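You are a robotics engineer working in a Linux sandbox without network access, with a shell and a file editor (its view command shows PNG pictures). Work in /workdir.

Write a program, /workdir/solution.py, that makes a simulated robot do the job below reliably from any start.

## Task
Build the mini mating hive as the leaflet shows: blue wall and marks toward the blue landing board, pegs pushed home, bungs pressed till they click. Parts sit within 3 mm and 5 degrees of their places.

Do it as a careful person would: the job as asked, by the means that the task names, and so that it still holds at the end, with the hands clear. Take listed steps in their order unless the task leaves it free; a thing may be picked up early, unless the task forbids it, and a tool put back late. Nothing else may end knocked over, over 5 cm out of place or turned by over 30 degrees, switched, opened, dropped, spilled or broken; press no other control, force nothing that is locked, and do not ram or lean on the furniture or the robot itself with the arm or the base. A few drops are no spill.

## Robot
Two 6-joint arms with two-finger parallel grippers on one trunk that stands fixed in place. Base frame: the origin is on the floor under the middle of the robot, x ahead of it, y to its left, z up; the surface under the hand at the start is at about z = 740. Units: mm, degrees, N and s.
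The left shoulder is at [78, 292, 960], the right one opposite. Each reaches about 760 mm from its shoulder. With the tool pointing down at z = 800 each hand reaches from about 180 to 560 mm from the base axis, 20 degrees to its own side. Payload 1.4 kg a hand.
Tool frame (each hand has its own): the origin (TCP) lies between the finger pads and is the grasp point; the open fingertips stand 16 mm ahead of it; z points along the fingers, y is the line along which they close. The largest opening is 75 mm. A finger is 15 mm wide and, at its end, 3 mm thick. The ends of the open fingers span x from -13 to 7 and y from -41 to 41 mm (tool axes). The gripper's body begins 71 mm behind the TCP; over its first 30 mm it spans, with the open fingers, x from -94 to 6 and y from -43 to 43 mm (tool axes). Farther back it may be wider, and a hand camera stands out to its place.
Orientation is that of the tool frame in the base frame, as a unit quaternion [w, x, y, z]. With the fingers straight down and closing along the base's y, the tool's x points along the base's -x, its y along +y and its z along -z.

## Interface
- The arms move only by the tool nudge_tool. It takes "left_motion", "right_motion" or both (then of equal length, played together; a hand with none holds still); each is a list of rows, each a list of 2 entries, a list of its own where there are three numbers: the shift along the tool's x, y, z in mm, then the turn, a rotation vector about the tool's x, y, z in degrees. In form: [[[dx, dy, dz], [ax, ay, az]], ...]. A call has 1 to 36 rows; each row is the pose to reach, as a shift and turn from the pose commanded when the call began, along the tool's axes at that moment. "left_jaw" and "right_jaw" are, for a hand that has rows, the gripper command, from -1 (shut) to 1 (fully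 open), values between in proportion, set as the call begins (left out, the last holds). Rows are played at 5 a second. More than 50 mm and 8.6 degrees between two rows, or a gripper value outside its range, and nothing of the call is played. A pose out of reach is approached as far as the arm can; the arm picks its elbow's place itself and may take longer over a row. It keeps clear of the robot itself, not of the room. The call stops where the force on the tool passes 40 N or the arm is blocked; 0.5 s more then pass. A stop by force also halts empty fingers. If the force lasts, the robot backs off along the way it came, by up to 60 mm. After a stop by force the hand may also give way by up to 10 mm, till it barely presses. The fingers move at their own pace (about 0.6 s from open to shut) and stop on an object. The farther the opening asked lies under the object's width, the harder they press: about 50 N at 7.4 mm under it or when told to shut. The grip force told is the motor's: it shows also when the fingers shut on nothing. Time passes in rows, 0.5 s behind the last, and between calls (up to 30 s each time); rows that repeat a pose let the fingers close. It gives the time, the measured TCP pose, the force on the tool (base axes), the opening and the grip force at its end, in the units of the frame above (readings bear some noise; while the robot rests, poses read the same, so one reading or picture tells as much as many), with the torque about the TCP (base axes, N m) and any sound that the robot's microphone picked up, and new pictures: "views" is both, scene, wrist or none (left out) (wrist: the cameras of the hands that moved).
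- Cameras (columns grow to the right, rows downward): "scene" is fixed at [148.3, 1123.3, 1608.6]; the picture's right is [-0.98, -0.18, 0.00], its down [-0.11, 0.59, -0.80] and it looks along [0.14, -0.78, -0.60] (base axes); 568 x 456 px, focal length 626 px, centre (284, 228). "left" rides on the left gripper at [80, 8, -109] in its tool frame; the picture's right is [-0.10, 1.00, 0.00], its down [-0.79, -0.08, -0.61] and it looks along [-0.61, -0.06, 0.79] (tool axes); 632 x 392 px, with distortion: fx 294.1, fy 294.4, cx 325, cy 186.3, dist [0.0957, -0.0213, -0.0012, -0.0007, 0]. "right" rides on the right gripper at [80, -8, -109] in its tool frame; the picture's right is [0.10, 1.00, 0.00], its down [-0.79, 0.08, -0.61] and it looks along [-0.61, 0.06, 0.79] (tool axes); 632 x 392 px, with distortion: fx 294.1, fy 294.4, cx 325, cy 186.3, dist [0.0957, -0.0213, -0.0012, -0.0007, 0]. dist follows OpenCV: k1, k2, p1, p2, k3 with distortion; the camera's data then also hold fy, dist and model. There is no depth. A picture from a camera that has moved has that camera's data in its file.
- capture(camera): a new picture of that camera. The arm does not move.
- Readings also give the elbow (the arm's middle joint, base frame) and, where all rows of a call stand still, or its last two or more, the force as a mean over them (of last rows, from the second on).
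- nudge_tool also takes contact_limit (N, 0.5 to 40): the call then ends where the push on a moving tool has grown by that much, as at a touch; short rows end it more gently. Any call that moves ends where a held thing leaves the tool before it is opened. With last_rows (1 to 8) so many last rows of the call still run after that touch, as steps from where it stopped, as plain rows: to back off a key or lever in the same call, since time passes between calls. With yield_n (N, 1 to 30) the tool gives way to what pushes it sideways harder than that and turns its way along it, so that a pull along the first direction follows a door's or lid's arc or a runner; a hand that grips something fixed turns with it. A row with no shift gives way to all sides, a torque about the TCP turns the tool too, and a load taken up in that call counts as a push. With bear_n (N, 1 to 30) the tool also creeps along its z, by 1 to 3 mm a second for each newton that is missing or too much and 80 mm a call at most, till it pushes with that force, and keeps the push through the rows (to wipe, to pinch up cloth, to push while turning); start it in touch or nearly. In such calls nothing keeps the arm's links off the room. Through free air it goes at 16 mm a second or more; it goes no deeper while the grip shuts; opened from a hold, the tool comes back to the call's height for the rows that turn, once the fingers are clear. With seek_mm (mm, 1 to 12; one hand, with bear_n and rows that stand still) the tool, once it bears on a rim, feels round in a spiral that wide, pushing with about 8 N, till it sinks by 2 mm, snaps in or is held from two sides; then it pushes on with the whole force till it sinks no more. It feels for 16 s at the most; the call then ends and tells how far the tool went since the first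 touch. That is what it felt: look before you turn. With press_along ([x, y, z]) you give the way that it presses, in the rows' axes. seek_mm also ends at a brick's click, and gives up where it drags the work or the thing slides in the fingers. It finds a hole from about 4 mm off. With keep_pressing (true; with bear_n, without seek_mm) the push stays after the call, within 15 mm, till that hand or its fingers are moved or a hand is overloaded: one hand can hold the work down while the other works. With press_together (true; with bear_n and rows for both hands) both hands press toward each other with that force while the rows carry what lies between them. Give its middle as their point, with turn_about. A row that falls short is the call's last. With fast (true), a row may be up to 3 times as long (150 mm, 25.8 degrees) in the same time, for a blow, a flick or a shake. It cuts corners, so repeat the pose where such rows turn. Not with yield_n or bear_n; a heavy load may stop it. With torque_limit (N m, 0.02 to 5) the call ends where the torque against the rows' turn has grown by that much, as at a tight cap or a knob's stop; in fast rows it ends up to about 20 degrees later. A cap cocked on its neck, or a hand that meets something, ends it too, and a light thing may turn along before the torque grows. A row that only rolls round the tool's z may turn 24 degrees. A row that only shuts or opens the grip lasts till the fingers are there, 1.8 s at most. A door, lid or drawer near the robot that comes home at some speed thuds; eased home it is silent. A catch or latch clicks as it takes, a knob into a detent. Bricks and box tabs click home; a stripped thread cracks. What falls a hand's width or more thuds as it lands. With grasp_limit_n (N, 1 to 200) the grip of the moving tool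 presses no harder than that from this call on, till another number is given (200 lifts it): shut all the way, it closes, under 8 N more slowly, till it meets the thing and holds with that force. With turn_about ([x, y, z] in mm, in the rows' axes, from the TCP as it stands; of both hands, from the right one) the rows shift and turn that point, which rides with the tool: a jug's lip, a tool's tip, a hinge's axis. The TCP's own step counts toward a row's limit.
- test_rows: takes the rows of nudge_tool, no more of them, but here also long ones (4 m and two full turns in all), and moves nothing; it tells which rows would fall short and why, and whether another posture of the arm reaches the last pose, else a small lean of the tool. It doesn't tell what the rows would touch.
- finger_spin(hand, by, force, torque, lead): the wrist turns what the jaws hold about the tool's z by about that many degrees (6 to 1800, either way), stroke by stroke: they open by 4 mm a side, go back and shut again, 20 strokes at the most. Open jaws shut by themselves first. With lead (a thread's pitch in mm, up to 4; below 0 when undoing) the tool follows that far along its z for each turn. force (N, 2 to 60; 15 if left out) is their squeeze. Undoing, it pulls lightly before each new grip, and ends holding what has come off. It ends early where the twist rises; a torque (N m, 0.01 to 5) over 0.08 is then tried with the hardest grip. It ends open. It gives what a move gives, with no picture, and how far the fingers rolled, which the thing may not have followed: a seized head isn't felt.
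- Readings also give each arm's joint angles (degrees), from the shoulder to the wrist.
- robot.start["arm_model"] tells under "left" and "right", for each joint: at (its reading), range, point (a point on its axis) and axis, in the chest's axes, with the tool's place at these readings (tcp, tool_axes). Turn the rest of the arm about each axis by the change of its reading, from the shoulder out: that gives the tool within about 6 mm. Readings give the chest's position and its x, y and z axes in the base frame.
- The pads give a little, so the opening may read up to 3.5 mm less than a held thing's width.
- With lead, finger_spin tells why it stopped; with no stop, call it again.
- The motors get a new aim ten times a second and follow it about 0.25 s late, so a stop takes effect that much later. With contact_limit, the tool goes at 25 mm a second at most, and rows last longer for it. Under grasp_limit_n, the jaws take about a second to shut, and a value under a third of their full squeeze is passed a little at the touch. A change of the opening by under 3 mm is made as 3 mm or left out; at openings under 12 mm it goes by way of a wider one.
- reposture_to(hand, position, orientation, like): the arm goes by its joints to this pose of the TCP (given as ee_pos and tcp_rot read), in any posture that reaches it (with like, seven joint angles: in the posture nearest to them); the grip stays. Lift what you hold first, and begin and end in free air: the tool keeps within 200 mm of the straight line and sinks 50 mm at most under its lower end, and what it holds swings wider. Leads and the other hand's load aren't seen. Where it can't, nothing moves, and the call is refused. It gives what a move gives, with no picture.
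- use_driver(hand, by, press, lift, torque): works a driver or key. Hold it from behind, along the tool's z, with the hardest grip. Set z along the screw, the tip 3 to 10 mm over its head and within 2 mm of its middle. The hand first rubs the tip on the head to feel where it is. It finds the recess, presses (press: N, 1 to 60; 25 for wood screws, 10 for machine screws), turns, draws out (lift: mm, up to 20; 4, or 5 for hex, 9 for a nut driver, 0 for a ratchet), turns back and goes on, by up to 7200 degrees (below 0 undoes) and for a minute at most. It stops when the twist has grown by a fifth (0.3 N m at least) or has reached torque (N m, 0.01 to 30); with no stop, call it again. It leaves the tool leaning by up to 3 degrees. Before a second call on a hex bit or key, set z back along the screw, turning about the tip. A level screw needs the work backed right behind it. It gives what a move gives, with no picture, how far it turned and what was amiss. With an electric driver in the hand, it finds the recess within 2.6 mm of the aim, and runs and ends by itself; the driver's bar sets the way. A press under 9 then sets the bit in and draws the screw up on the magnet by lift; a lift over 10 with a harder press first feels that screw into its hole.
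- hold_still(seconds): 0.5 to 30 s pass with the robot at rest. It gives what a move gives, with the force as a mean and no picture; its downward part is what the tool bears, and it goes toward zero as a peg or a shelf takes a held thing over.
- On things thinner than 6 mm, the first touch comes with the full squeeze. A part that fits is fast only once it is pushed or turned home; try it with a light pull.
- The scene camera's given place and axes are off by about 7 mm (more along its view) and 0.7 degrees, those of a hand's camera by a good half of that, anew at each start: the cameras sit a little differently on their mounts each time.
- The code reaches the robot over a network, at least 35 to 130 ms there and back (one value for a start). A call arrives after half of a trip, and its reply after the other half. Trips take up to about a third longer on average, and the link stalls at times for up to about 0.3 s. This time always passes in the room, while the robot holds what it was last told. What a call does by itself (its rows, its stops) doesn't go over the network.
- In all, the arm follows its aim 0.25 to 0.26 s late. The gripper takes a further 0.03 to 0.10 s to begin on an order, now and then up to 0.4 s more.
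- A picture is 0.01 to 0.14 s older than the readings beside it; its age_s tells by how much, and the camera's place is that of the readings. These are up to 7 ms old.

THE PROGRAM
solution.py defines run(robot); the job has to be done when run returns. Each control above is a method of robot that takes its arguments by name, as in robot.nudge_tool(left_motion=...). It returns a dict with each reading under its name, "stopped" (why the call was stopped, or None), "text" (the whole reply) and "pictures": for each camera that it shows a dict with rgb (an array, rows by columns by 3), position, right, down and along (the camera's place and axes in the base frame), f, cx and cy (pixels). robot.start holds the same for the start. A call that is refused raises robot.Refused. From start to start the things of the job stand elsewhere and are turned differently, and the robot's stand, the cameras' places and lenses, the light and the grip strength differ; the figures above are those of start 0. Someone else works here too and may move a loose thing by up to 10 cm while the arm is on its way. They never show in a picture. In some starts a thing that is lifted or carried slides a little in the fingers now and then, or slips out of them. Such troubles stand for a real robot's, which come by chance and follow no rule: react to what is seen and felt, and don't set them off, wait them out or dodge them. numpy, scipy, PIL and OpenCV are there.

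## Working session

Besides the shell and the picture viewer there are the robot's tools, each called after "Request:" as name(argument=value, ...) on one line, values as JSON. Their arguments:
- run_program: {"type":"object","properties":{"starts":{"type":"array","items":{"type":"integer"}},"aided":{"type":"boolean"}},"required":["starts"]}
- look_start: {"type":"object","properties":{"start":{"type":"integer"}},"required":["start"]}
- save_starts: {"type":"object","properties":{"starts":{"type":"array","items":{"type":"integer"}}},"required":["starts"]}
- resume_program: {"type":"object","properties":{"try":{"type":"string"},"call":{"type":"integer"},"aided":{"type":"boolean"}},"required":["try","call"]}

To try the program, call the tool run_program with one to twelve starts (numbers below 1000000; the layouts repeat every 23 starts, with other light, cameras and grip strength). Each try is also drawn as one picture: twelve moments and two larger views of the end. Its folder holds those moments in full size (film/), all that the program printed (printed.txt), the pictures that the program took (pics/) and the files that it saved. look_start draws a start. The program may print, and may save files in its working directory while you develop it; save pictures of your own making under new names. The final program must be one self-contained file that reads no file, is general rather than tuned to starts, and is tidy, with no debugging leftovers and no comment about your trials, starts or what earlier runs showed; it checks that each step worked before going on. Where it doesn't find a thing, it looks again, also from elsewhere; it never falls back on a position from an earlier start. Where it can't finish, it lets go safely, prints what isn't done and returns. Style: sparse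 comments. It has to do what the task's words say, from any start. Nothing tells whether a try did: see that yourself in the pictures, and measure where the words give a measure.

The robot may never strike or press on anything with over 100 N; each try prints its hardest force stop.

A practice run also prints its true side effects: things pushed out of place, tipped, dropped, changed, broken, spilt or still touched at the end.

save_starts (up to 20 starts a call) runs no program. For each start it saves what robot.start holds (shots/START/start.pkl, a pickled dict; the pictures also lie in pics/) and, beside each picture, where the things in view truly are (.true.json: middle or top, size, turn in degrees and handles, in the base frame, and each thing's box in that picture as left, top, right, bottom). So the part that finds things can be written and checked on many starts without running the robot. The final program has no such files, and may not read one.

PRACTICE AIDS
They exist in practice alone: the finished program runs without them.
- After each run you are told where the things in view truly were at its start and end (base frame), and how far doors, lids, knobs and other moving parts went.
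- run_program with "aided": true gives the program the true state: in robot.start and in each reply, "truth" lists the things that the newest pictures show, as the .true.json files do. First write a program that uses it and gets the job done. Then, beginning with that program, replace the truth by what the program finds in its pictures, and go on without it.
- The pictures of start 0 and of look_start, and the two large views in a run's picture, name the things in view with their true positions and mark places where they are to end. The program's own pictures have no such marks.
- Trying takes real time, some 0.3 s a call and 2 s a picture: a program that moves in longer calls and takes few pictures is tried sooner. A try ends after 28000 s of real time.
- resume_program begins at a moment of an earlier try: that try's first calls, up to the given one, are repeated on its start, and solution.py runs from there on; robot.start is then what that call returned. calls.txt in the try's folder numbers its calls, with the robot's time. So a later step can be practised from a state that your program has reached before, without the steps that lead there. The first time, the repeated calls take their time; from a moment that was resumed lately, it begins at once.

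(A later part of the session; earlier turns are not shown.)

```bash
cd /workdir && cat src/a_geom.py src/b_shape.py src/c_parts.py
```

```text
"""Builds the mini mating hive with two arms and their hand cameras."""
import functools
import itertools

import cv2
import numpy as np
from scipy.sparse.csgraph import dijkstra
from scipy.spatial import ConvexHull
from scipy.spatial.distance import cdist
from scipy.spatial.transform import Rotation

cv2.setNumThreads(1)

# ---------------------------------------------------------------- geometry (mm, degrees)

RAD = np.pi / 180
TABLE_Z = 740.
UP = np.array([0., 0., 1.])
norm = np.linalg.norm


def unit(v):
    return np.asarray(v, float) / (norm(v) + 1e-12)


def skew(v):
    return np.array([[0, -v[2], v[1]], [v[2], 0, -v[0]], [-v[1], v[0], 0]])


def rot(v):
    return cv2.Rodrigues(np.array(v, float) * RAD)[0]


def rotvec(R):
    return Rotation.from_matrix(R).as_rotvec(degrees=True)


def rx(a):
    return rot([a, 0, 0])


def ry(a):
    return rot([0, a, 0])


def rz(a):
    return rot([0, 0, a])


def pose(p=(0, 0, 0), R=None):
    T = np.eye(4)
    T[:3, 3] = p
    if R is not None:
        T[:3, :3] = R
    return T


def inv(T):
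    out = np.zeros_like(T)
    out[..., :3, :3] = np.swapaxes(T[..., :3, :3], -1, -2)
    out[..., :3, 3] = -(out[..., :3, :3] @ T[..., :3, 3:])[..., 0]
    out[..., 3, 3] = 1
    return out


def apply(T, points):
    return np.asarray(points) @ T[:3, :3].T + T[:3, 3]


def twist(x):
    return pose(x[:3], rot(x[3:]))


def untwist(T):
    return np.r_[T[:3, 3], rotvec(T[:3, :3])]


def adjoint(T):
    A = np.zeros((6, 6))
    A[:3, :3] = A[3:, 3:] = T[:3, :3]
    A[:3, 3:] = skew(T[:3, 3]) @ T[:3, :3] * RAD
    return A


def gap(A, B):
    d = untwist(inv(A) @ B)
    return norm(d[:3]), norm(d[3:])


def blend(A, B, share):
    return A @ twist(untwist(inv(A) @ B) * share)


def heading(v):
    return np.arctan2(v[1], v[0]) / RAD


def quaternion_matrix(q):
    return Rotation.from_quat([q[1], q[2], q[3], q[0]]).as_matrix()


# ---------------------------------------------------------------- kinematics (side: left 1, right -1)

DOWN = np.diag([-1., 1., -1.])
Q_MIN = np.array([-148., -88, 2, -88, 2, -118])
Q_MAX = np.array([173., 118, 175, 88, 178, 118])
UPPER_ARM, FOREARM, FOREARM_ANGLE = 264., np.hypot(245, 60), heading([245, 60])
JOINT_AXES = [2, 1, 1, 1, 0, 2]
TOOL = pose([-44, 0, -166.3], DOWN)


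def joint_signs(side):
    return np.array([-side, 1, 1, 1, side, side])


def links(side, q):
    """Frames of the six links and the tool, for one posture or an array of them."""
    angles = (np.asarray(q, float) - [0, 0, 90, 90, 90, 0]) * joint_signs(side) * RAD
    shifts = [(60, 300 * side, 960), (20, 0, 0), (0, 0, UPPER_ARM), (245, 0, 60), (0, 0, -74), (0, 0, 0)]
    frames, T = [], np.eye(4)
    for j, (axis, shift) in enumerate(zip(JOINT_AXES, shifts)):
        step = np.empty(angles.shape[:-1] + (4, 4))
        step[...] = pose(shift)
        a, b = (axis + 1) % 3, (axis + 2) % 3
        step[..., a, a] = step[..., b, b] = np.cos(angles[..., j])
        step[..., b, a] = np.sin(angles[..., j])
        step[..., a, b] = -step[..., b, a]
        T = T @ step
        frames.append(T)
    return frames + [T @ TOOL]


def forward(side, q):
    return links(side, q)[-1]


def inverse(side, T):
    """Joint angles for one tool pose or an array of them; NaN where the arm is too short."""
    R = T[..., :3, :3]
    wrist = T[..., :3, 3] - 166.3 * R[..., 2] - 44 * R[..., 0] - [60, 300 * side, 960]
    turn = np.arctan2(wrist[..., 1], wrist[..., 0])
    c, s = np.cos(turn)[..., None], np.sin(turn)[..., None]
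    M = R @ DOWN
    ahead, across = c * M[..., 0, :] + s * M[..., 1, :], c * M[..., 1, :] - s * M[..., 0, :]
    roll = -np.arcsin(np.clip(across[..., 2], -1, 1))
    pitch = np.arctan2(ahead[..., 2], M[..., 2, 2])
    spin = np.arctan2(across[..., 0], across[..., 1])
    x = np.hypot(wrist[..., 0], wrist[..., 1]) - 20 + 74 * np.sin(pitch)
    z = wrist[..., 2] + 74 * np.cos(pitch)
    with np.errstate(invalid="ignore"):
        bend = np.arccos((x * x + z * z - UPPER_ARM ** 2 - FOREARM ** 2) / (2 * UPPER_ARM * FOREARM))
    shoulder = (np.arctan2(x, z) - np.arctan2(FOREARM * np.sin(bend), UPPER_ARM + FOREARM * np.cos(bend))) / RAD
    elbow = bend / RAD + FOREARM_ANGLE
    return np.stack([-side * turn / RAD, shoulder, elbow, pitch / RAD + 180 - shoulder - elbow,
                     90 + side * roll / RAD, side * spin / RAD], -1)


def joint_twists(side, q):
    """World twist for one degree of each joint, as columns."""
    frames = np.array(links(side, q)[:6])
    axes = frames[range(6), :3, JOINT_AXES] * joint_signs(side)[:, None]
    return np.vstack([np.cross(frames[:, :3, 3], axes).T * RAD, axes.T])


def camera_mount(side):
    right, along = unit([-.0972 * side, .9953, 0]), np.array([-.6096, -.0595 * side, .7905])
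    along = unit(along - right * (right @ along))
    return pose([80.1, 8.1 * side, -108.7], np.c_[right, np.cross(along, right), along])


# ---------------------------------------------------------------- shapes

AXIS_ORDER = {"z": [0, 1, 2], "y": [0, 2, 1], "x": [2, 0, 1]}
HALF_TURN = (0, 180)


def rect(x0, x1, y0, y1):
    return [(x0, y0), (x1, y0), (x1, y1), (x0, y1)]


def ring(x, y, radius, n=20, start=0):
    return [(x + radius * np.cos(a), y + radius * np.sin(a)) for a in (start + np.arange(n) * 360 / n) * RAD]


def mirrored(half):
    return half + [(-a, b) for a, b in half[::-1]]


def extent(x0, x1, y0, y1, z0, z1):
    return np.array([x0 + x1, y0 + y1, z0 + z1, abs(x1 - x0), abs(y1 - y0), abs(z1 - z0)]) / 2


class Shape:
    """Coloured faces for the cameras, a few blocks for collision tests and places to pinch."""

    def __init__(self, outline_only=False):
        self.vertices, self.faces, self.edges, self.blocks, self.grips = [], [], [], [], []
        self.outline_only = outline_only

    def add_loop(self, points, height, axis):
        first = len(self.vertices)
        self.vertices += [np.array([a, b, height], float)[AXIS_ORDER[axis]] for a, b in points]
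        return list(range(first, len(self.vertices)))

    def add_face(self, loops, normal, colour, lift=0.):
        self.faces.append((loops, normal, colour, lift))
        return len(self.faces) - 1

    def prism(self, axis, h0, h1, outline, cap, side=None, holes=(), top=None):
        order, lower, upper = AXIS_ORDER[axis], [], []
        bottom_face, top_face = self.add_face(lower, -UP[order], cap), self.add_face(upper, UP[order], cap)
        for k, points in enumerate([outline, *holes]):
            a, b = self.add_loop(points, h0, axis), self.add_loop(top if top and not k else points, h1, axis)
            lower.append(a)
            upper.append(b)
            P, V, walls = np.array(points, float), self.vertices, []
            outward = np.sign(np.sum(P[:, 0] * np.roll(P[:, 1], -1) - P[:, 1] * np.roll(P[:, 0], -1))) * (-1 if k else 1)
            for i in range(len(P)):
                j = (i + 1) % len(P)
                normal = unit(skew(V[a[j]] - V[a[i]]) @ (V[b[i]] - V[a[i]]))
                normal *= outward * np.sign(normal @ np.array([P[j, 1] - P[i, 1], P[i, 0] - P[j, 0], 0])[order])
                walls.append(self.add_face([[a[i], a[j], b[j], b[i]]], normal, side or cap))
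                self.edges += [(a[i], a[j], bottom_face, walls[i]), (b[i], b[j], top_face, walls[i])]
            self.edges += [(a[i], b[i], walls[i - 1], walls[i]) for i in range(len(P))]
        return self

    def block(self, x0, x1, y0, y1, z0, z1):
        self.blocks.append(extent(x0, x1, y0, y1, z0, z1))
        return self

    def grip(self, axes, *bounds):
        """The last block, or one with these bounds, can be pinched along these axes."""
        self.grips += [("xyz".index(axis), extent(*bounds) if bounds else self.blocks[-1]) for axis in axes]
        return self

    def box(self, x0, x1, y0, y1, z0, z1, cap, side=None):
        return self.prism("z", z0, z1, rect(x0, x1, y0, y1), cap, side).block(x0, x1, y0, y1, z0, z1)

    def mark(self, axis, height, sign, points, colour):
        loop = self.add_loop(points, height, axis)
        face = self.add_face([loop], sign * UP[AXIS_ORDER[axis]], colour, .2)
        self.edges += [(loop[i - 1], loop[i], face, face) for i in range(len(loop))]
        return self

    def done(self, turns=(0,)):
        """The shape looks the same after these turns about its z."""
        self.turns = np.array([pose(R=rz(a)) for a in turns])
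        self.vertices, self.edges, self.blocks = np.array(self.vertices), np.array(self.edges), np.array(self.blocks)
        self.normals, self.colours, self.lifts = (np.array([f[k] for f in self.faces], float) for k in (1, 2, 3))
        self.anchors = self.vertices[[f[0][0][0] for f in self.faces]]
        self.corners = np.concatenate([f[0][0] for f in self.faces])
        self.first_corners = np.cumsum([0] + [len(f[0][0]) for f in self.faces[:-1]])
        a, b = self.edges[:, 2], self.edges[:, 3]
        self.rounded = ((self.normals[a] * self.normals[b]).sum(1) > .9) & (a != b)
        self.centre = (self.vertices.min(0) + self.vertices.max(0)) / 2
        self.radius = norm(self.vertices - self.centre, axis=1).max()
        self.weight_centre = np.average(self.blocks[:, :3], 0, self.blocks[:, 3:].prod(1))
        return self

    def rests(self):
        """Poses in which it lies on the table, each with the angle at which it would tip, steadiest first."""
        hull, found = ConvexHull(self.vertices), []
        for down, offset in zip(hull.equations[:, :3], hull.equations[:, 3]):
            if all(T[2, :3] @ down > -.995 for T, _ in found):
                R = Rotation.align_vectors([-UP], [down])[0].as_matrix()
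                foot = (self.vertices[self.vertices @ down + offset > -.3] - self.weight_centre) @ R.T
                margin = cv2.pointPolygonTest(cv2.convexHull(foot[:, :2].astype(np.float32)), (0, 0), True)
                found.append((pose((TABLE_Z - offset) * UP - R @ self.weight_centre * [1, 1, 0], R), heading([-foot[0, 2], margin])))
        return sorted([rest for rest in found if rest[1] > 5], key=lambda rest: -rest[1])


TABLE, DARK = (128, 82, 55), (45, 43, 44)
# z, back x, inner y, outer y
FINGER = [(16, -5.8, 0, 3.1), (-8.3, -24, 0, 6.8), (-37.2, -50.9, 2, 18.6), (-48.8, -80, 2.5, 23.5), (-62.4, -88, 2.5, 23.6)]


def gripper_shape(side, opening):
    shape, half = Shape(outline_only=True), opening / 2
    for sign in (1, -1):
        cuts = [rect(6.5, back, sign * (half + inner), sign * (half + outer)) for _, back, inner, outer in FINGER]
        for k in range(len(FINGER) - 1):
            shape.prism("z", FINGER[k + 1][0], FINGER[k][0], cuts[k + 1], DARK, top=cuts[k])
    shape.box(-6.5, 6.5, side * (half - 35.1), side * (half + 23.6), -69.7, -62.9, DARK)
    shape.box(-60, 6.5, side * (half + 2.5), side * (half + 23.6), -69.7, -62.4, DARK)
    return shape.box(-85, -3, -38.6, 38.6, -100, -68.5, DARK).done()

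PLY, BURNT, RACK, PINE = (228, 200, 170), (45, 30, 22), (185, 130, 85), (235, 220, 175)
BLUE, GREEN, ORANGE, YELLOW, WHITE = (60, 120, 200), (50, 125, 60), (190, 100, 25), (230, 200, 55), (215, 213, 210)
RED, BRICK, STEEL, GLASS, BLACK, WAX = (205, 50, 48), (195, 90, 60), (100, 100, 102), (112, 110, 102), (38, 38, 40), (180, 140, 35)
PRINT, GREY = (205, 200, 195), (90, 90, 91)
NOTCHES = (-75, -41, -7, 27)
COLLARS = ((-58, 0), (74, 30))


def floor_shape():
    slots = [rect(x0, x1, y - 2.8, y + 2.8) for x0, x1 in ((-78.4, -41.6), (8.6, 31.4)) for y in (60, -60)]
    outline, shape = rect(-125, 125, -85, 85), Shape()
    shape.prism("z", 10, 15, outline, PLY, BURNT, slots + [rect(-74.8, 26.8, -35.8, 35.8), rect(58.25, 98.75, -41.75, 41.75)])
    shape.prism("z", 0, 10, outline, PLY, BURNT, slots + [rect(-66, 18, -27, 27)])
    for x0, x1, top in ((-125, -74.8, 15), (-74.8, -66, 10), (18, 26.8, 10), (26.8, 58, 15), (58, 99, 10), (99, 125, 15)):
        shape.block(x0, x1, -42, 42, 0, top)
    for s in (1, -1):
        shape.block(-125, 125, s * 35.8, s * 85, 0, 15).block(-66, 18, s * 27, s * 35.8, 0, 10)
    return shape.box(-150, -125, -45, 45, 0, 15, BLUE, BURNT).done()


def cut(x, half, z0, z1, flare, depth):
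    """Outline of a slot from its mouth at z0 to z1, from low x to high x."""
    neck = z0 + np.sign(z1 - z0) * depth
    return [(x - half - flare, z0), (x - half, neck), (x - half, z1), (x + half, z1), (x + half, neck), (x + half + flare, z0)]


def long_wall_shape():
    notches = [p for x in NOTCHES for p in cut(x, 6.45, 114, 106.5, 1.8, 3.5)]
    slots = [cut(x, 2.8, 114, 63.6, 2.4, 4) for x in (-102.5, 54.5, 102.5)]
    tabs = [p for x, w in ((20, 11), (-60, 18)) for p in ((x + w, 14), (x + w, 4), (x + w - 3, 0), (x - w + 3, 0), (x - w, 4), (x - w, 14))]
    outline = [(-118, 14), (-118, 114), *slots[0], *notches, *slots[1], *slots[2], (118, 114), (118, 14), *tabs]
    shape = Shape().prism("y", -2.5, 2.5, outline, PLY, BURNT).block(-118, 118, -2.5, 2.5, 14, 106.5)
    for x0, x1 in ((-118, -81.5), (33.5, 118)):
        shape.block(x0, x1, -2.5, 2.5, 106.5, 114)
    for x in NOTCHES[:3]:
        shape.block(x + 6.5, x + 27.5, -2.5, 2.5, 106.5, 114).grip("x")
    shape.block(-78, -42, -2.5, 2.5, 0, 14).grip("x").block(9, 31, -2.5, 2.5, 0, 14).grip("x")
    return shape.grip("y", -118, 118, -2.5, 2.5, 14, 110).done()


def cross_wall_outline(middle):
    return [(-75.5, 100), (-75.5, 0), *cut(-60, 2.8, 0, 50, 1.5, 5), *middle, *cut(60, 2.8, 0, 50, 1.5, 5), (75.5, 0), (75.5, 100)]


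def end_wall_shape(colour):
    outline = cross_wall_outline([(-11.8, 0), (-11.8, 16.2), (11.8, 16.2), (11.8, 0)]) + mirrored([(14, 100), (14, 119), (11, 123)])
    shape = Shape().prism("y", -2.5, 2.5, outline, colour, BURNT, [rect(-5.7, 5.7, 107.4, 114.6)])
    for s in (1, -1):
        guide = [(s * x, y) for x, y in ((23.3, -2.5), (29, -2.5), (29, -9.5), (16, -9.5), (16, -7.8), (23.3, -7.8))]
        shape.prism("z", 0, 50, guide, PLY)
    shape.block(-75.5, 75.5, -2.5, 2.5, 0, 100).grip("y").block(-14, 14, -2.5, 2.5, 100, 123).grip("xy")
    return shape.block(-29, 29, -9.5, -2.5, 0, 50).done()


def partition_shape():
    gaps = [rect(s * 4, s * 44, z - 2.5, z + 2.5) for s in (1, -1) for z in (63.4, 73.6, 83.8)]
    return Shape().prism("y", -2.5, 2.5, cross_wall_outline([]), ORANGE, BURNT, gaps).block(-75.5, 75.5, -2.5, 2.5, 0, 100).grip("y").done()


def screen_shape():
    gaps = [rect(x - 1.35, x + 1.35, s * 8, s * 26) for x in range(-39, 40, 6) for s in (1, -1)]
    shape = Shape().prism("z", 0, 3.4, rect(-50, 50, -35, 35), STEEL, holes=gaps).block(-50, 50, -35, 35, 0, 3.4).grip("z")
    return shape.box(-25, 25, -3.8, 3.8, 3.4, 20, STEEL).grip("y").done(HALF_TURN)


def cup_shape():
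    shape = Shape().prism("z", 0, 97, rect(-40.5, 40.5, -19, 19), WHITE, holes=[rect(-38.4, 38.4, -16.9, 16.9)], top=rect(-41, 41, -19.5, 19.5))
    for s in (1, -1):
        shape.block(s * 38.4, s * 41, -19.5, 19.5, 0, 97).grip("x").block(-41, 41, s * 16.9, s * 19.5, 0, 97).grip("y")
    return shape.block(-41, 41, -19.5, 19.5, 0, 2.6).grip("y", -41, 41, -19.5, 19.5, 0, 97).done(HALF_TURN)


def ladder_shape():
    shape = Shape().box(-36.5, 36.5, -15.5, 15.5, 0, 3, BLACK).grip("y")
    return shape.box(-33.2, 33.2, -2, 2, 3, 99, BLACK).grip("y").done(HALF_TURN)


def frame_shape():
    shape = Shape().box(-56.5, 56.5, -9, 9, 64, 76, PINE).grip("yz").box(-45, 45, -8, 8, 0, 5, PINE).box(-45, 45, -.8, .8, 5, 64, WAX)
    for s in (1, -1):
        shape.box(s * 56.5, s * 65.5, -6, 6, 70, 76, PINE).box(s * 45, s * 51, -8, 8, 0, 64, PINE).grip("xy")
    return shape.done(HALF_TURN)


def slide_shape(colour):
    vents = [rect(-11, 11, z - 1.5, z + 1.5) for z in (6.5, 12.5)] if colour == YELLOW else []
    shape = Shape().prism("y", -1.5, 1.5, mirrored([(17.5, 0), (20, 3), (20, 96)]), colour, holes=vents).block(-20, 20, -1.5, 1.5, 0, 96).grip("xy")
    return shape.box(-7, 7, -18.3, -1.5, 73, 96, colour).grip("x").done()


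def top_plate(length, width, thickness, face, edge, holes):
    slots = [rect(x - 3.2, x + 3.2, -14.7, 14.7) for x in (-102.5, 102.5)]
    shape = Shape().prism("z", 0, thickness, rect(-length, length, -width, width), face, edge, slots + holes)
    return shape.block(-length, length, -width, width, 0, thickness).mark("z", thickness, 1, ring(-92, -45, 15, 6), BLUE)


def cover_shape():
    shape = top_plate(113, 67.5, 3, GLASS, GLASS, [])
    for x, y in COLLARS:
        shape.prism("z", 3, 23, ring(x, y, 14.1), WHITE, GLASS, [ring(x, y, 10.4)]).block(x - 14, x + 14, y - 14, y + 14, 3, 23).grip("xy")
    return shape.done()


def lid_shape():
    return top_plate(125, 75, 5, PLY, BURNT, [ring(x, y, 15.6) for x, y in COLLARS]).box(-21.6, 27.6, -7.5, 7.5, 5, 27, BRICK).grip("xy").done()


def peg_shape():
    shape = Shape().prism("z", 0, 5.5, [(0, -5), (15, -5), (23.5, -3.1), (23.5, 3.1), (15, 5), (0, 5)], BRICK).block(0, 23.5, -5, 5, 0, 5.5).grip("yz")
    return shape.box(-15.5, 0, -10, 10, 0, 20, BRICK).grip("xyz").done()


def bung_shape():
    shape = Shape().prism("z", 0, 14.2, ring(0, 0, 16.5), RED).prism("z", -12, 0, ring(0, 0, 8.3), RED, top=ring(0, 0, 9.8))
    return shape.block(-16.5, 16.5, -16.5, 16.5, 0, 14.2).grip("x").block(-9, 9, -9, 9, -12, 0).grip("x").done(range(0, 360, 18))


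def small_rack_shape():
    shape = Shape().box(-24, 140, -44, 44, 0, 10, RACK).block(40, 76, -44, 44, 10, 25)
    for y, s in itertools.product((26, -20), (1, -1)):
        shape.box(-17, 17, y + s * 3.8, y + s * 9, 10, 50, RACK)
    return shape.prism("z", 10, 25, rect(40, 76, -44, 44), RACK, holes=[rect(47.5, 68.5, y - 10.5, y + 10.5) for y in (23, -23)]).done()


def rack_shape(length, rim, pitch, count, post):
    shape, (x0, x1, y0, y1, top) = Shape().box(-length, length, -rim, (count - 1) * pitch + rim, 0, 10, RACK), post
    for k, sx, sy in itertools.product(range(count), (1, -1), (1, -1)):
        shape.box(sx * x0, sx * x1, k * pitch + sy * y0, k * pitch + sy * y1, 10, top, RACK)
    return shape.done()


def leaflet_shape():
    return Shape().prism("y", 0, 3, rect(-210, 210, 0, 297), PRINT).block(-210, 210, 0, 60, 0, 297).done()


def room_shape(table):
    """What surrounds a table with this outline, and the robot's own plate."""
    shape = Shape().prism("z", TABLE_Z - 3, TABLE_Z - 2, rect(-900, 2500, -2500, 2500), GREY, holes=[table])
    return shape.box(-160, 163, -440, 440, 790, 857, GREY).block(0, 1200, -1200, 1200, TABLE_Z - 200, TABLE_Z).done()
```

```bash
cd /workdir && cat src/d_view.py src/e_world.py
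```

```text
# ---------------------------------------------------------------- pictures

NEAR = 25.


def features(rgb):
    total = rgb.sum(-1, keepdims=True)
    return np.concatenate([2.2 * np.sqrt(total / 765 + .01), -3 * np.diff(rgb, axis=-1) / (total + 45)], -1).astype(np.float32)


def sample(image, uv):
    uv = np.asarray(uv, np.float32)
    return cv2.remap(image, uv[..., 0], uv[..., 1], cv2.INTER_LINEAR, borderMode=cv2.BORDER_REPLICATE)


class Edges:
    """Points along the visible edges of a shape, with the colours expected on their two sides."""

    def __init__(self, **columns):
        self.__dict__.update(columns)

    def only(self, keep):
        return Edges(**{name: column[keep] for name, column in self.__dict__.items()})

    def __len__(self):
        return len(self.points)


class View:
    """An undistorted picture. Shapes are given to it as (shape, pose in the camera's frame)."""

    def __init__(self, picture, arm=None, postures=()):
        self.arm, self.postures = arm, postures
        self.h, self.w = picture["rgb"].shape[:2]
        self.f, self.c = picture["f"], np.array([picture["cx"], picture["cy"]])
        lens = np.array([[self.f, 0, self.c[0]], [0, picture.get("fy", self.f), self.c[1]], [0, 0, 1]])
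        ideal = np.array([[self.f, 0, self.c[0]], [0, self.f, self.c[1]], [0, 0, 1]])
        distortion = np.array(picture.get("dist", np.zeros(5)), float)
        mx, my = cv2.initUndistortRectifyMap(lens, distortion, None, ideal, (self.w, self.h), cv2.CV_32FC1)
        self.rgb = cv2.remap(picture["rgb"], mx, my, cv2.INTER_CUBIC, borderMode=cv2.BORDER_REPLICATE)
        self.valid = (mx > 1) & (mx < self.w - 2) & (my > 1) & (my < self.h - 2)
        self.behind_hand = np.arange(self.h)[:, None] > self.c[1] + .42 * self.f
        U, _, V = np.linalg.svd(np.c_[picture["right"], picture["down"], picture["along"]])
        self.camera = pose(picture["position"], U @ V)

    @property
    @functools.lru_cache(1)
    def light(self):
        return cv2.GaussianBlur(cv2.LUT(self.rgb, (255 * np.linspace(0, 1, 256) ** 2.2).astype(np.float32)), (0, 0), .6)

    def pixels(self, P):
        return P[..., :2] / np.maximum(P[..., 2:], 1) * self.f + self.c

    def rays(self, uv):
        uv = np.asarray(uv, float)
        return np.concatenate([(uv - self.c) / self.f, np.ones(uv.shape[:-1] + (1,))], -1)

    def may_show(self, shape, T):
        x, y, z = apply(T, shape.centre)
        return abs(x) < 1.1 * z + 1.5 * shape.radius and abs(y) < .7 * z + 1.25 * shape.radius

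    def clipped(self, loop):
        kept = []
        for a, b in zip(loop, np.roll(loop, -1, 0)):
            kept += [a] * bool(a[2] > NEAR)
            if (a[2] > NEAR) != (b[2] > NEAR):
                kept.append(a + (b - a) * (NEAR - a[2]) / (b[2] - a[2]))
        return np.round(self.pixels(np.reshape(kept, (-1, 3))) * 16).astype(np.int32)

    def render(self, items):
        """Inverse depth and face number of each pixel."""
        depth, face = np.zeros((self.h, self.w), np.float32), np.full((self.h, self.w), -1, np.int32)
        xs = ((np.arange(self.w) - self.c[0]) / self.f).astype(np.float32)
        ys = ((np.arange(self.h) - self.c[1]) / self.f).astype(np.float32)[:, None]
        first = 0
        for shape, T in items:
            P, N = apply(T, shape.vertices), shape.normals @ T[:3, :3].T
            offset = (N * apply(T, shape.anchors)).sum(1) + shape.lifts
            fixed = np.round(np.clip(self.pixels(P), -20000, 20000) * 16).astype(np.int32)
            low = np.maximum(np.minimum.reduceat(fixed[shape.corners], shape.first_corners) // 16, 0)
            high = np.minimum(np.maximum.reduceat(fixed[shape.corners], shape.first_corners) // 16 + 2, (self.w, self.h))
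            nearest, farthest = (f.reduceat(P[shape.corners, 2], shape.first_corners) for f in (np.minimum, np.maximum))
            low[nearest < NEAR], high[nearest < NEAR] = 0, (self.w, self.h)
            for k in np.flatnonzero((offset < -.3) & (high > low).all(1) & (farthest > NEAR)).tolist():
                (x0, y0), (x1, y1) = low[k].tolist(), high[k].tolist()
                loops = [fixed[loop] if nearest[k] >= NEAR else self.clipped(P[loop]) for loop in shape.faces[k][0]]
                mask = cv2.fillPoly(np.zeros((y1 - y0, x1 - x0), np.uint8), [p for p in loops if len(p)], 1, shift=4, offset=(-16 * x0, -16 * y0))
                a, b, c = (N[k] / offset[k]).tolist()
                plane = np.minimum(a * xs[x0:x1] + (b * ys[y0:y1] + c), 1 / (max(float(nearest[k]), NEAR) - .5))
                mask = mask.view(bool) & (plane > depth[y0:y1, x0:x1])
                np.copyto(depth[y0:y1, x0:x1], plane, where=mask)
                np.copyto(face[y0:y1, x0:x1], first + k, where=mask)
            first += len(shape.faces)
        return depth, face

    def edges(self, items, wanted, up, spacing=4.):
        _, face = self.render(items)
        normals = np.vstack([s.normals @ T[:3, :3].T for s, T in items] + [up])
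        offsets = (normals * np.vstack([apply(T, s.anchors) for s, T in items] + [-1e6 * up])).sum(1)
        colours = np.vstack([s.colours for s, _ in items] + [TABLE])
        looks = features(colours * (.74 + .26 * normals @ up)[:, None])
        first, found = np.cumsum([0] + [len(s.faces) for s, _ in items]), []
        for k in wanted:
            shape, T = items[k]
            P, E = apply(T, shape.vertices), shape.edges
            front = offsets[first[k]:first[k + 1]] < 0
            shown = np.where(shape.rounded, front[E[:, 2]] ^ front[E[:, 3]], front[E[:, 2]] | front[E[:, 3]])
            index = np.flatnonzero(shown & (P[E[:, :2], 2] > 12).all(1))
            along = self.pixels(P[E[index, 1]]) - self.pixels(P[E[index, 0]])
            length = norm(along, axis=1) + 1e-9
            count = np.where(length > 1.5, np.clip(np.round(length / spacing), 1, 200), 0).astype(int)
            j = np.repeat(np.arange(len(index)), count)
            share = (np.arange(len(j)) - np.repeat(np.cumsum(count) - count, count) + .5) / count[j]
            points = shape.vertices[E[index[j], 0]] * (1 - share[:, None]) + shape.vertices[E[index[j], 1]] * share[:, None]
            e = Edges(points=points, uv=self.pixels(apply(T, points)), index=index[j], share=share,
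                      normal=(along / length[:, None])[j, ::-1] * [1, -1])
            e = e.only(((e.uv > 4) & (e.uv < (self.w - 5, self.h - 5))).all(1))
            Q, clear, own, beside = apply(T, e.points), np.ones(len(e), bool), np.zeros(len(e), bool), []
            for step in (-1.7, 1.7):
                x, y = np.round(e.uv + step * e.normal).astype(int).T
                i = face[y, x]
                adjacent = (i[:, None] == first[k] + E[e.index, 2:]).any(1)
                height = (normals[i] * Q).sum(1) - offsets[i]
                own |= adjacent | ((abs(height) < 1.5) & (i >= first[k]) & (i < first[k + 1]))
                clear &= self.valid[y, x] & (adjacent | (height > -.6))
                beside.append(i)
            a, b = beside
            alike, step = (colours[a] == colours[b]).all(1), looks[b] - looks[a]
            size = norm(step, axis=1)
            e.step = step / (size[:, None] + 1e-6) * np.where(alike, abs((normals[a] - normals[b]) @ up) > .6, size > .25)[:, None]
            e.inside = np.stack([(i >= first[k]) & (i < first[k + 1]) for i in beside], 1)
            flat = ((normals[a] * normals[b]).sum(1) > .9) | shape.outline_only
            found.append(e.only(clear & own & ~(alike & flat)))
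        return found

    def scan(self, e, reach):
        """Across each edge point: offsets, how well the colour step there fits, and where steps peak."""
        offsets = np.arange(-reach - 1.5, reach + 1.6, .5)
        line = e.uv[:, None] + offsets[None, :, None] * e.normal[:, None]
        light = sum(sample(self.light, line + s * (e.normal[:, None, ::-1] * [1, -1])) for s in (-1.2, 0, 1.2)) / 3
        slope = norm(light[:, 4:] - light[:, :-4], axis=2)
        look = features(255 * (light / 255) ** (1 / 2.2))
        step = (look[:, 4:] - look[:, :-4])[:, 1:-1]
        fit = np.where(e.step.any(1)[:, None], np.maximum((step * e.step[:, None]).sum(2), 0), .6 * norm(step, axis=2))
        a, b, c = slope[:, :-2], slope[:, 1:-1], slope[:, 2:]
        peak = (b >= a) & (b > c) & (fit > .05)
        return offsets[3:-3] + .25 * np.clip((a - c) / np.minimum(a - 2 * b + c, -1e-6), -1, 1), peak * fit / (fit + .25)

    def jacobian(self, e, T):
        """Pixel motion across the edges for a twist of the shape in its own frame."""
        Q = apply(T, e.points)
        G = np.c_[e.normal, -(e.normal * Q[:, :2]).sum(1) / Q[:, 2]] * (self.f / Q[:, 2:]) @ T[:3, :3]
        return np.c_[G, np.cross(e.points, G) * RAD]


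def nearest_steps(scan, expected, spread):
    places, strength = scan
    score = strength * np.exp(-.5 * ((places - expected[:, None]) / np.reshape(spread, (-1, 1))) ** 2)
    rows, best = np.arange(len(places)), score.argmax(1)
    return places[rows, best], np.where(score[rows, best] > .01, strength[rows, best], 0)


# ---------------------------------------------------------------- what is known: a Kalman filter over arms and parts

class Body:
    """A part. Its pose is kept relative to a parent: the room (None), a hand or another part."""

    def __init__(self, world, name, shape, loose=True):
        self.world, self.name, self.shape, self.loose, self.slot = world, name, shape, loose, world.allot(6)
        self.parent, self.local, self.known = None, np.eye(4), False
        world.bodies.append(self)

    @property
    def T(self):
        return self.local if self.parent is None else self.parent.T @ self.local

    def jacobian(self):
        J = np.zeros((6, len(self.world.P))) if self.parent is None else self.parent.jacobian()
        J[:, self.slot] += adjoint(self.T)
        return J

    def loosen(self, spread, frame=None):
        """Adds uncertainty along the axes of a frame; by default the room's, at the body's origin."""
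        A = adjoint(inv(self.T) @ (pose(self.T[:3, 3]) if frame is None else frame))
        self.world.P[self.slot, self.slot] += A @ np.diag(np.square(spread)) @ A.T

    def attach(self, parent):
        T, J, P = self.T, self.jacobian(), self.world.P
        F = np.eye(len(P))
        F[self.slot] = adjoint(inv(T)) @ (J if parent is None else J - parent.jacobian())
        self.world.P = F @ P @ F.T
        self.parent, self.local = parent, T if parent is None else inv(parent.T) @ T

    def reset(self, T, spread, parent=None, frame=None):
        self.parent, self.local = parent, T if parent is None else inv(parent.T) @ T
        self.world.P[self.slot] = self.world.P[:, self.slot] = 0
        self.known = True
        self.loosen(spread, frame)


class ArmModel:
    """Where a hand and its camera truly are, given the motor readings."""
    OFFSET, BASE, PLAY, MOUNT, DRIFT = (slice(k, k + 6) for k in range(0, 30, 6))
    DRIFT_SPREAD = np.array([.07, .06, .06, .1, .1, .12])
    PLAY_SCALE = np.array([.2, 3, 3, .4, .6, .8])

    def __init__(self, world, name):
        self.world, self.name, self.side = world, name, 1 if name == "left" else -1
        self.slot, self.origin = world.allot(30), pose([60, 300 * self.side, 960])
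        self.errors = np.r_[np.zeros(6), 0, 0, -2, 0, -.6, 0, -.19, -.19, -.07, -.09, -.15, -.13, np.zeros(12)]
        spread = np.r_[.8, .9, 1.2, 3.5, 2, 2.5, 5, 5, 4, .5, .5, .2, [.05] * 6, 2.5, 2.5, 4.5, .3, .3, .3, self.DRIFT_SPREAD]
        usual, mix = np.array([15., 20, 85, 75, 90, 15]), np.eye(30)
        mix[6:9, :6] = -(adjoint(pose(-forward(self.side, usual)[:3, 3])) @ joint_twists(self.side, usual))[:3]
        world.P[self.slot, self.slot] = mix @ np.diag(spread ** 2) @ mix.T
        self.q, self.command, self.play, self.opening, self.cached = None, None, np.zeros(6), 75., None

    def read(self, reply):
        q = np.delete(reply[self.name + "_joint angles"], 2)
        T = pose(reply[self.name + "_ee_pos"], quaternion_matrix(reply[self.name + "_tcp_rot"]))
        J = adjoint(inv(T)) @ joint_twists(self.side, q)
        weight = 1 / np.square([.12, .12, .12, .06, .06, .06])
        q = q + np.linalg.solve(J.T * weight @ J + np.eye(6) / .04 ** 2, J.T @ (weight * untwist(inv(forward(self.side, q)) @ T)))
        if self.command is None:
            self.command = q
        self.assume(q, np.tanh((self.command - q) / self.PLAY_SCALE), reply[self.name + "_gripper_width"])

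    def assume(self, q, play, opening):
        if self.q is not None:
            moved = np.where(abs(q - self.q) > .04, q - self.q, 0)
            kept = np.exp(-abs(moved) / 30 - .1 * moved.any())
            drift = np.arange(len(self.world.P))[self.slot][self.DRIFT]
            self.errors[self.DRIFT] *= kept
            self.world.P[drift] *= kept[:, None]
            self.world.P[:, drift] *= kept
            self.world.P[drift, drift] += (1 - kept ** 2) * self.DRIFT_SPREAD ** 2
        self.q, self.play, self.opening, self.cached = q, play, opening, None

    def true_angles(self, q, play):
        e, pitch, roll = self.errors, (q[..., 1:4].sum(-1) - 180) * RAD, (q[..., 4] - 90) * RAD
        q = q + e[self.OFFSET] + e[self.PLAY] * play + e[self.DRIFT]
        q[..., 3] -= np.sin(pitch) * (.35 + .25 * np.cos(roll))
        q[..., 4] -= np.sin(roll) * np.cos(pitch) * .28
        return q

    def base(self):
        return self.origin @ twist(self.errors[self.BASE]) @ inv(self.origin)

    def tool_at(self, q, play=0):
        return self.base() @ forward(self.side, self.true_angles(q, play))

    def angles_for(self, T, play=0):
        """Motor angles that truly bring the tool to T."""
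        goal = inverse(self.side, inv(self.base()) @ T)
        q = goal - self.errors[self.OFFSET]
        return q + goal - self.true_angles(q, play)

    @property
    def T(self):
        if self.cached is None:
            self.cached = self.tool_at(self.q, self.play)
        return self.cached

    def mount(self):
        return camera_mount(self.side) @ twist(self.errors[self.MOUNT])

    def camera(self):
        return self.T @ self.mount()

    def jacobian(self, of_camera=False):
        J, own = np.zeros((6, len(self.world.P))), np.zeros((6, 30))
        own[:, self.OFFSET] = own[:, self.DRIFT] = adjoint(self.base()) @ joint_twists(self.side, self.true_angles(self.q, self.play))
        own[:, self.PLAY] = own[:, self.OFFSET] * self.play
        own[:, self.BASE] = adjoint(self.origin)
        if of_camera:
            own[:, self.MOUNT] = adjoint(self.camera())
        J[:, self.slot] = own
        return J

    @property
    def shape(self):
        return gripper_shape(self.side, self.opening)


class World:
    SLACK = np.square([.1, .1, .1, .05, .05, .05])

    def __init__(self):
        self.P, self.bodies, self.arms = np.zeros((0, 0)), [], []

    def allot(self, size):
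        self.P = np.pad(self.P, (0, size))
        return slice(len(self.P) - size, len(self.P))

    def state(self):
        return [a.errors.copy() for a in self.arms], [b.local for b in self.bodies]

    def set_state(self, state, change):
        for arm, errors in zip(self.arms, state[0]):
            arm.errors, arm.cached = errors + change[arm.slot], None
        for body, local in zip(self.bodies, state[1]):
            body.local = local @ twist(change[body.slot])

    def snapshot(self):
        return self.state(), self.P.copy(), [(b.parent, b.known) for b in self.bodies]

    def restore(self, snapshot):
        self.P = snapshot[1].copy()
        self.set_state(snapshot[0], np.zeros(len(self.P)))
        for body, standing in zip(self.bodies, snapshot[2]):
            body.parent, body.known = standing

    def constrain(self, A, values, spread):
        """Takes in that A @ (change of state) should be these values."""
        PA = self.P @ A.T
        gain = PA @ np.linalg.inv(A @ PA + np.diag(np.square(spread)))
        self.set_state(self.state(), gain @ values)
        self.P = self.P - gain @ PA.T

    def recall(self, view=None):
        """Puts the arms as they were in a view, or as they are now."""
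        for k, arm in enumerate(self.arms):
            arm.assume(*(view.postures[k] if view else arm.posture))

    def in_view(self, arm, view):
        eye = inv(arm.camera())
        return [t for t in self.arms + [b for b in self.bodies if b.known] if view.may_show(t.shape, eye @ t.T)]

    def observe(self, arm, view, wanted=None, least=.45):
        """Fits the filter to the edges in a picture. Returns (share of edges found, their number) for each thing."""
        things, start = self.in_view(arm, view), self.state()
        shapes = [thing.shape for thing in things]
        wanted = [t for t in things if (t in self.bodies if wanted is None else t in wanted)]
        result, used = {}, list(wanted)
        while used:
            scores, change, shrink = self.fit_edges(arm, view, things, shapes, used, start)
            result.update(scores)
            wrong = [t for t in used if scores[t][0] < least and scores[t][1] >= 8]
            if not wrong:
                self.P = self.P - shrink
                self.P = (self.P + self.P.T) / 2
                break
            used = [t for t in used if t not in wrong]
            self.set_state(start, 0 * change)
        return result

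    def fit_edges(self, arm, view, things, shapes, used, start):
        n, change, slack = 6 * len(used), np.zeros(len(self.P)), np.zeros(6 * len(used))
        belief, limit = None, 30.
        while True:
            eye, J = inv(arm.camera()), arm.jacobian(of_camera=True)
            A = np.vstack([adjoint(inv(t.T)) @ (t.jacobian() - J) for t in used])
            prior = A @ self.P @ A.T + np.diag(np.tile(self.SLACK, len(used)))
            belief = prior if belief is None else belief
            items = [(shape, eye @ t.T) for shape, t in zip(shapes, things)]
            order, matches, widest = [things.index(t) for t in used], [], 0
            for k, e in enumerate(view.edges(items, order, eye[:3, 2], 6. if limit > 8 else 4.)):
                part = slice(6 * k, 6 * k + 6)
                if len(e) >= 8:
                    j = view.jacobian(e, items[order[k]][1])
                    spread = np.clip(1.5 * np.sqrt(((j @ belief[part, part]) * j).sum(1)), 1.2, limit / 2)
                    widest = max(widest, np.median(spread))
                    matches.append((used[k], part, j, spread, view.scan(e, np.ceil(2 * np.percentile(spread, 80)))))
            here = A @ change
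            y, scores = here + slack, {t: (0., 0) for t in used}
            for narrowing in (1., .7, .5, .35):
                H, b = np.zeros((n, n)), np.zeros(n)
                for thing, part, j, spread, scan in matches:
                    expected = j @ (y - here)[part]
                    place, strength = nearest_steps(scan, expected, np.maximum(spread * narrowing, 1))
                    scale = np.maximum(spread * narrowing * .6, .45)
                    weight = strength / (scale ** 2 + (place - expected) ** 2) / 4
                    H[part, part], b[part] = j.T * weight @ j, j.T @ (weight * (place + j @ here[part]))
                    scores[thing] = (np.mean((abs(place - expected) < .9) & (strength > 0)), len(j))
                solver = np.linalg.inv(np.eye(n) + H @ prior)
                y = prior @ solver @ b
            change = self.P @ A.T @ solver @ b
            slack = y - A @ change
            self.set_state(start, change)
            if widest < 1.6 and np.abs(y - here).max() < 1.5 or limit < 2.5:
                return scores, change, self.P @ A.T @ solver @ H @ A @ self.P
            belief, limit = 9 * prior @ solver + .1 * belief, min(limit, 2 * widest + 2) * .6

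    def find_fingers(self, arm, view):
        """Corrects the camera's place on the hand from the outline of the fingers."""
        T, grid = inv(arm.mount()), np.arange(-13.5, 14, 1.5)
        e = view.edges([(arm.shape, T)], [0], -T[:3, 2], 6.)[0]
        dark = cv2.GaussianBlur(((view.rgb.max(2) < 80) & (np.ptp(view.rgb, axis=2) < 20)).astype(np.float32), (0, 0), 2)
        shifts = np.array(list(itertools.product(grid, repeat=3)))
        uv, outward = view.pixels(apply(T, e.points) + shifts[:, None]), 3 * e.normal * np.where(e.inside[:, :1], 1, -1)
        best = shifts[(sample(dark, uv - outward) - sample(dark, uv + outward)).mean(1).argmax()]
        A = np.eye(len(self.P))[arm.slot][arm.MOUNT][:3]
        self.constrain(A, -best, [1.2, 1.2, 1.5])
        return self.observe(arm, view, [arm])[arm][0]
```

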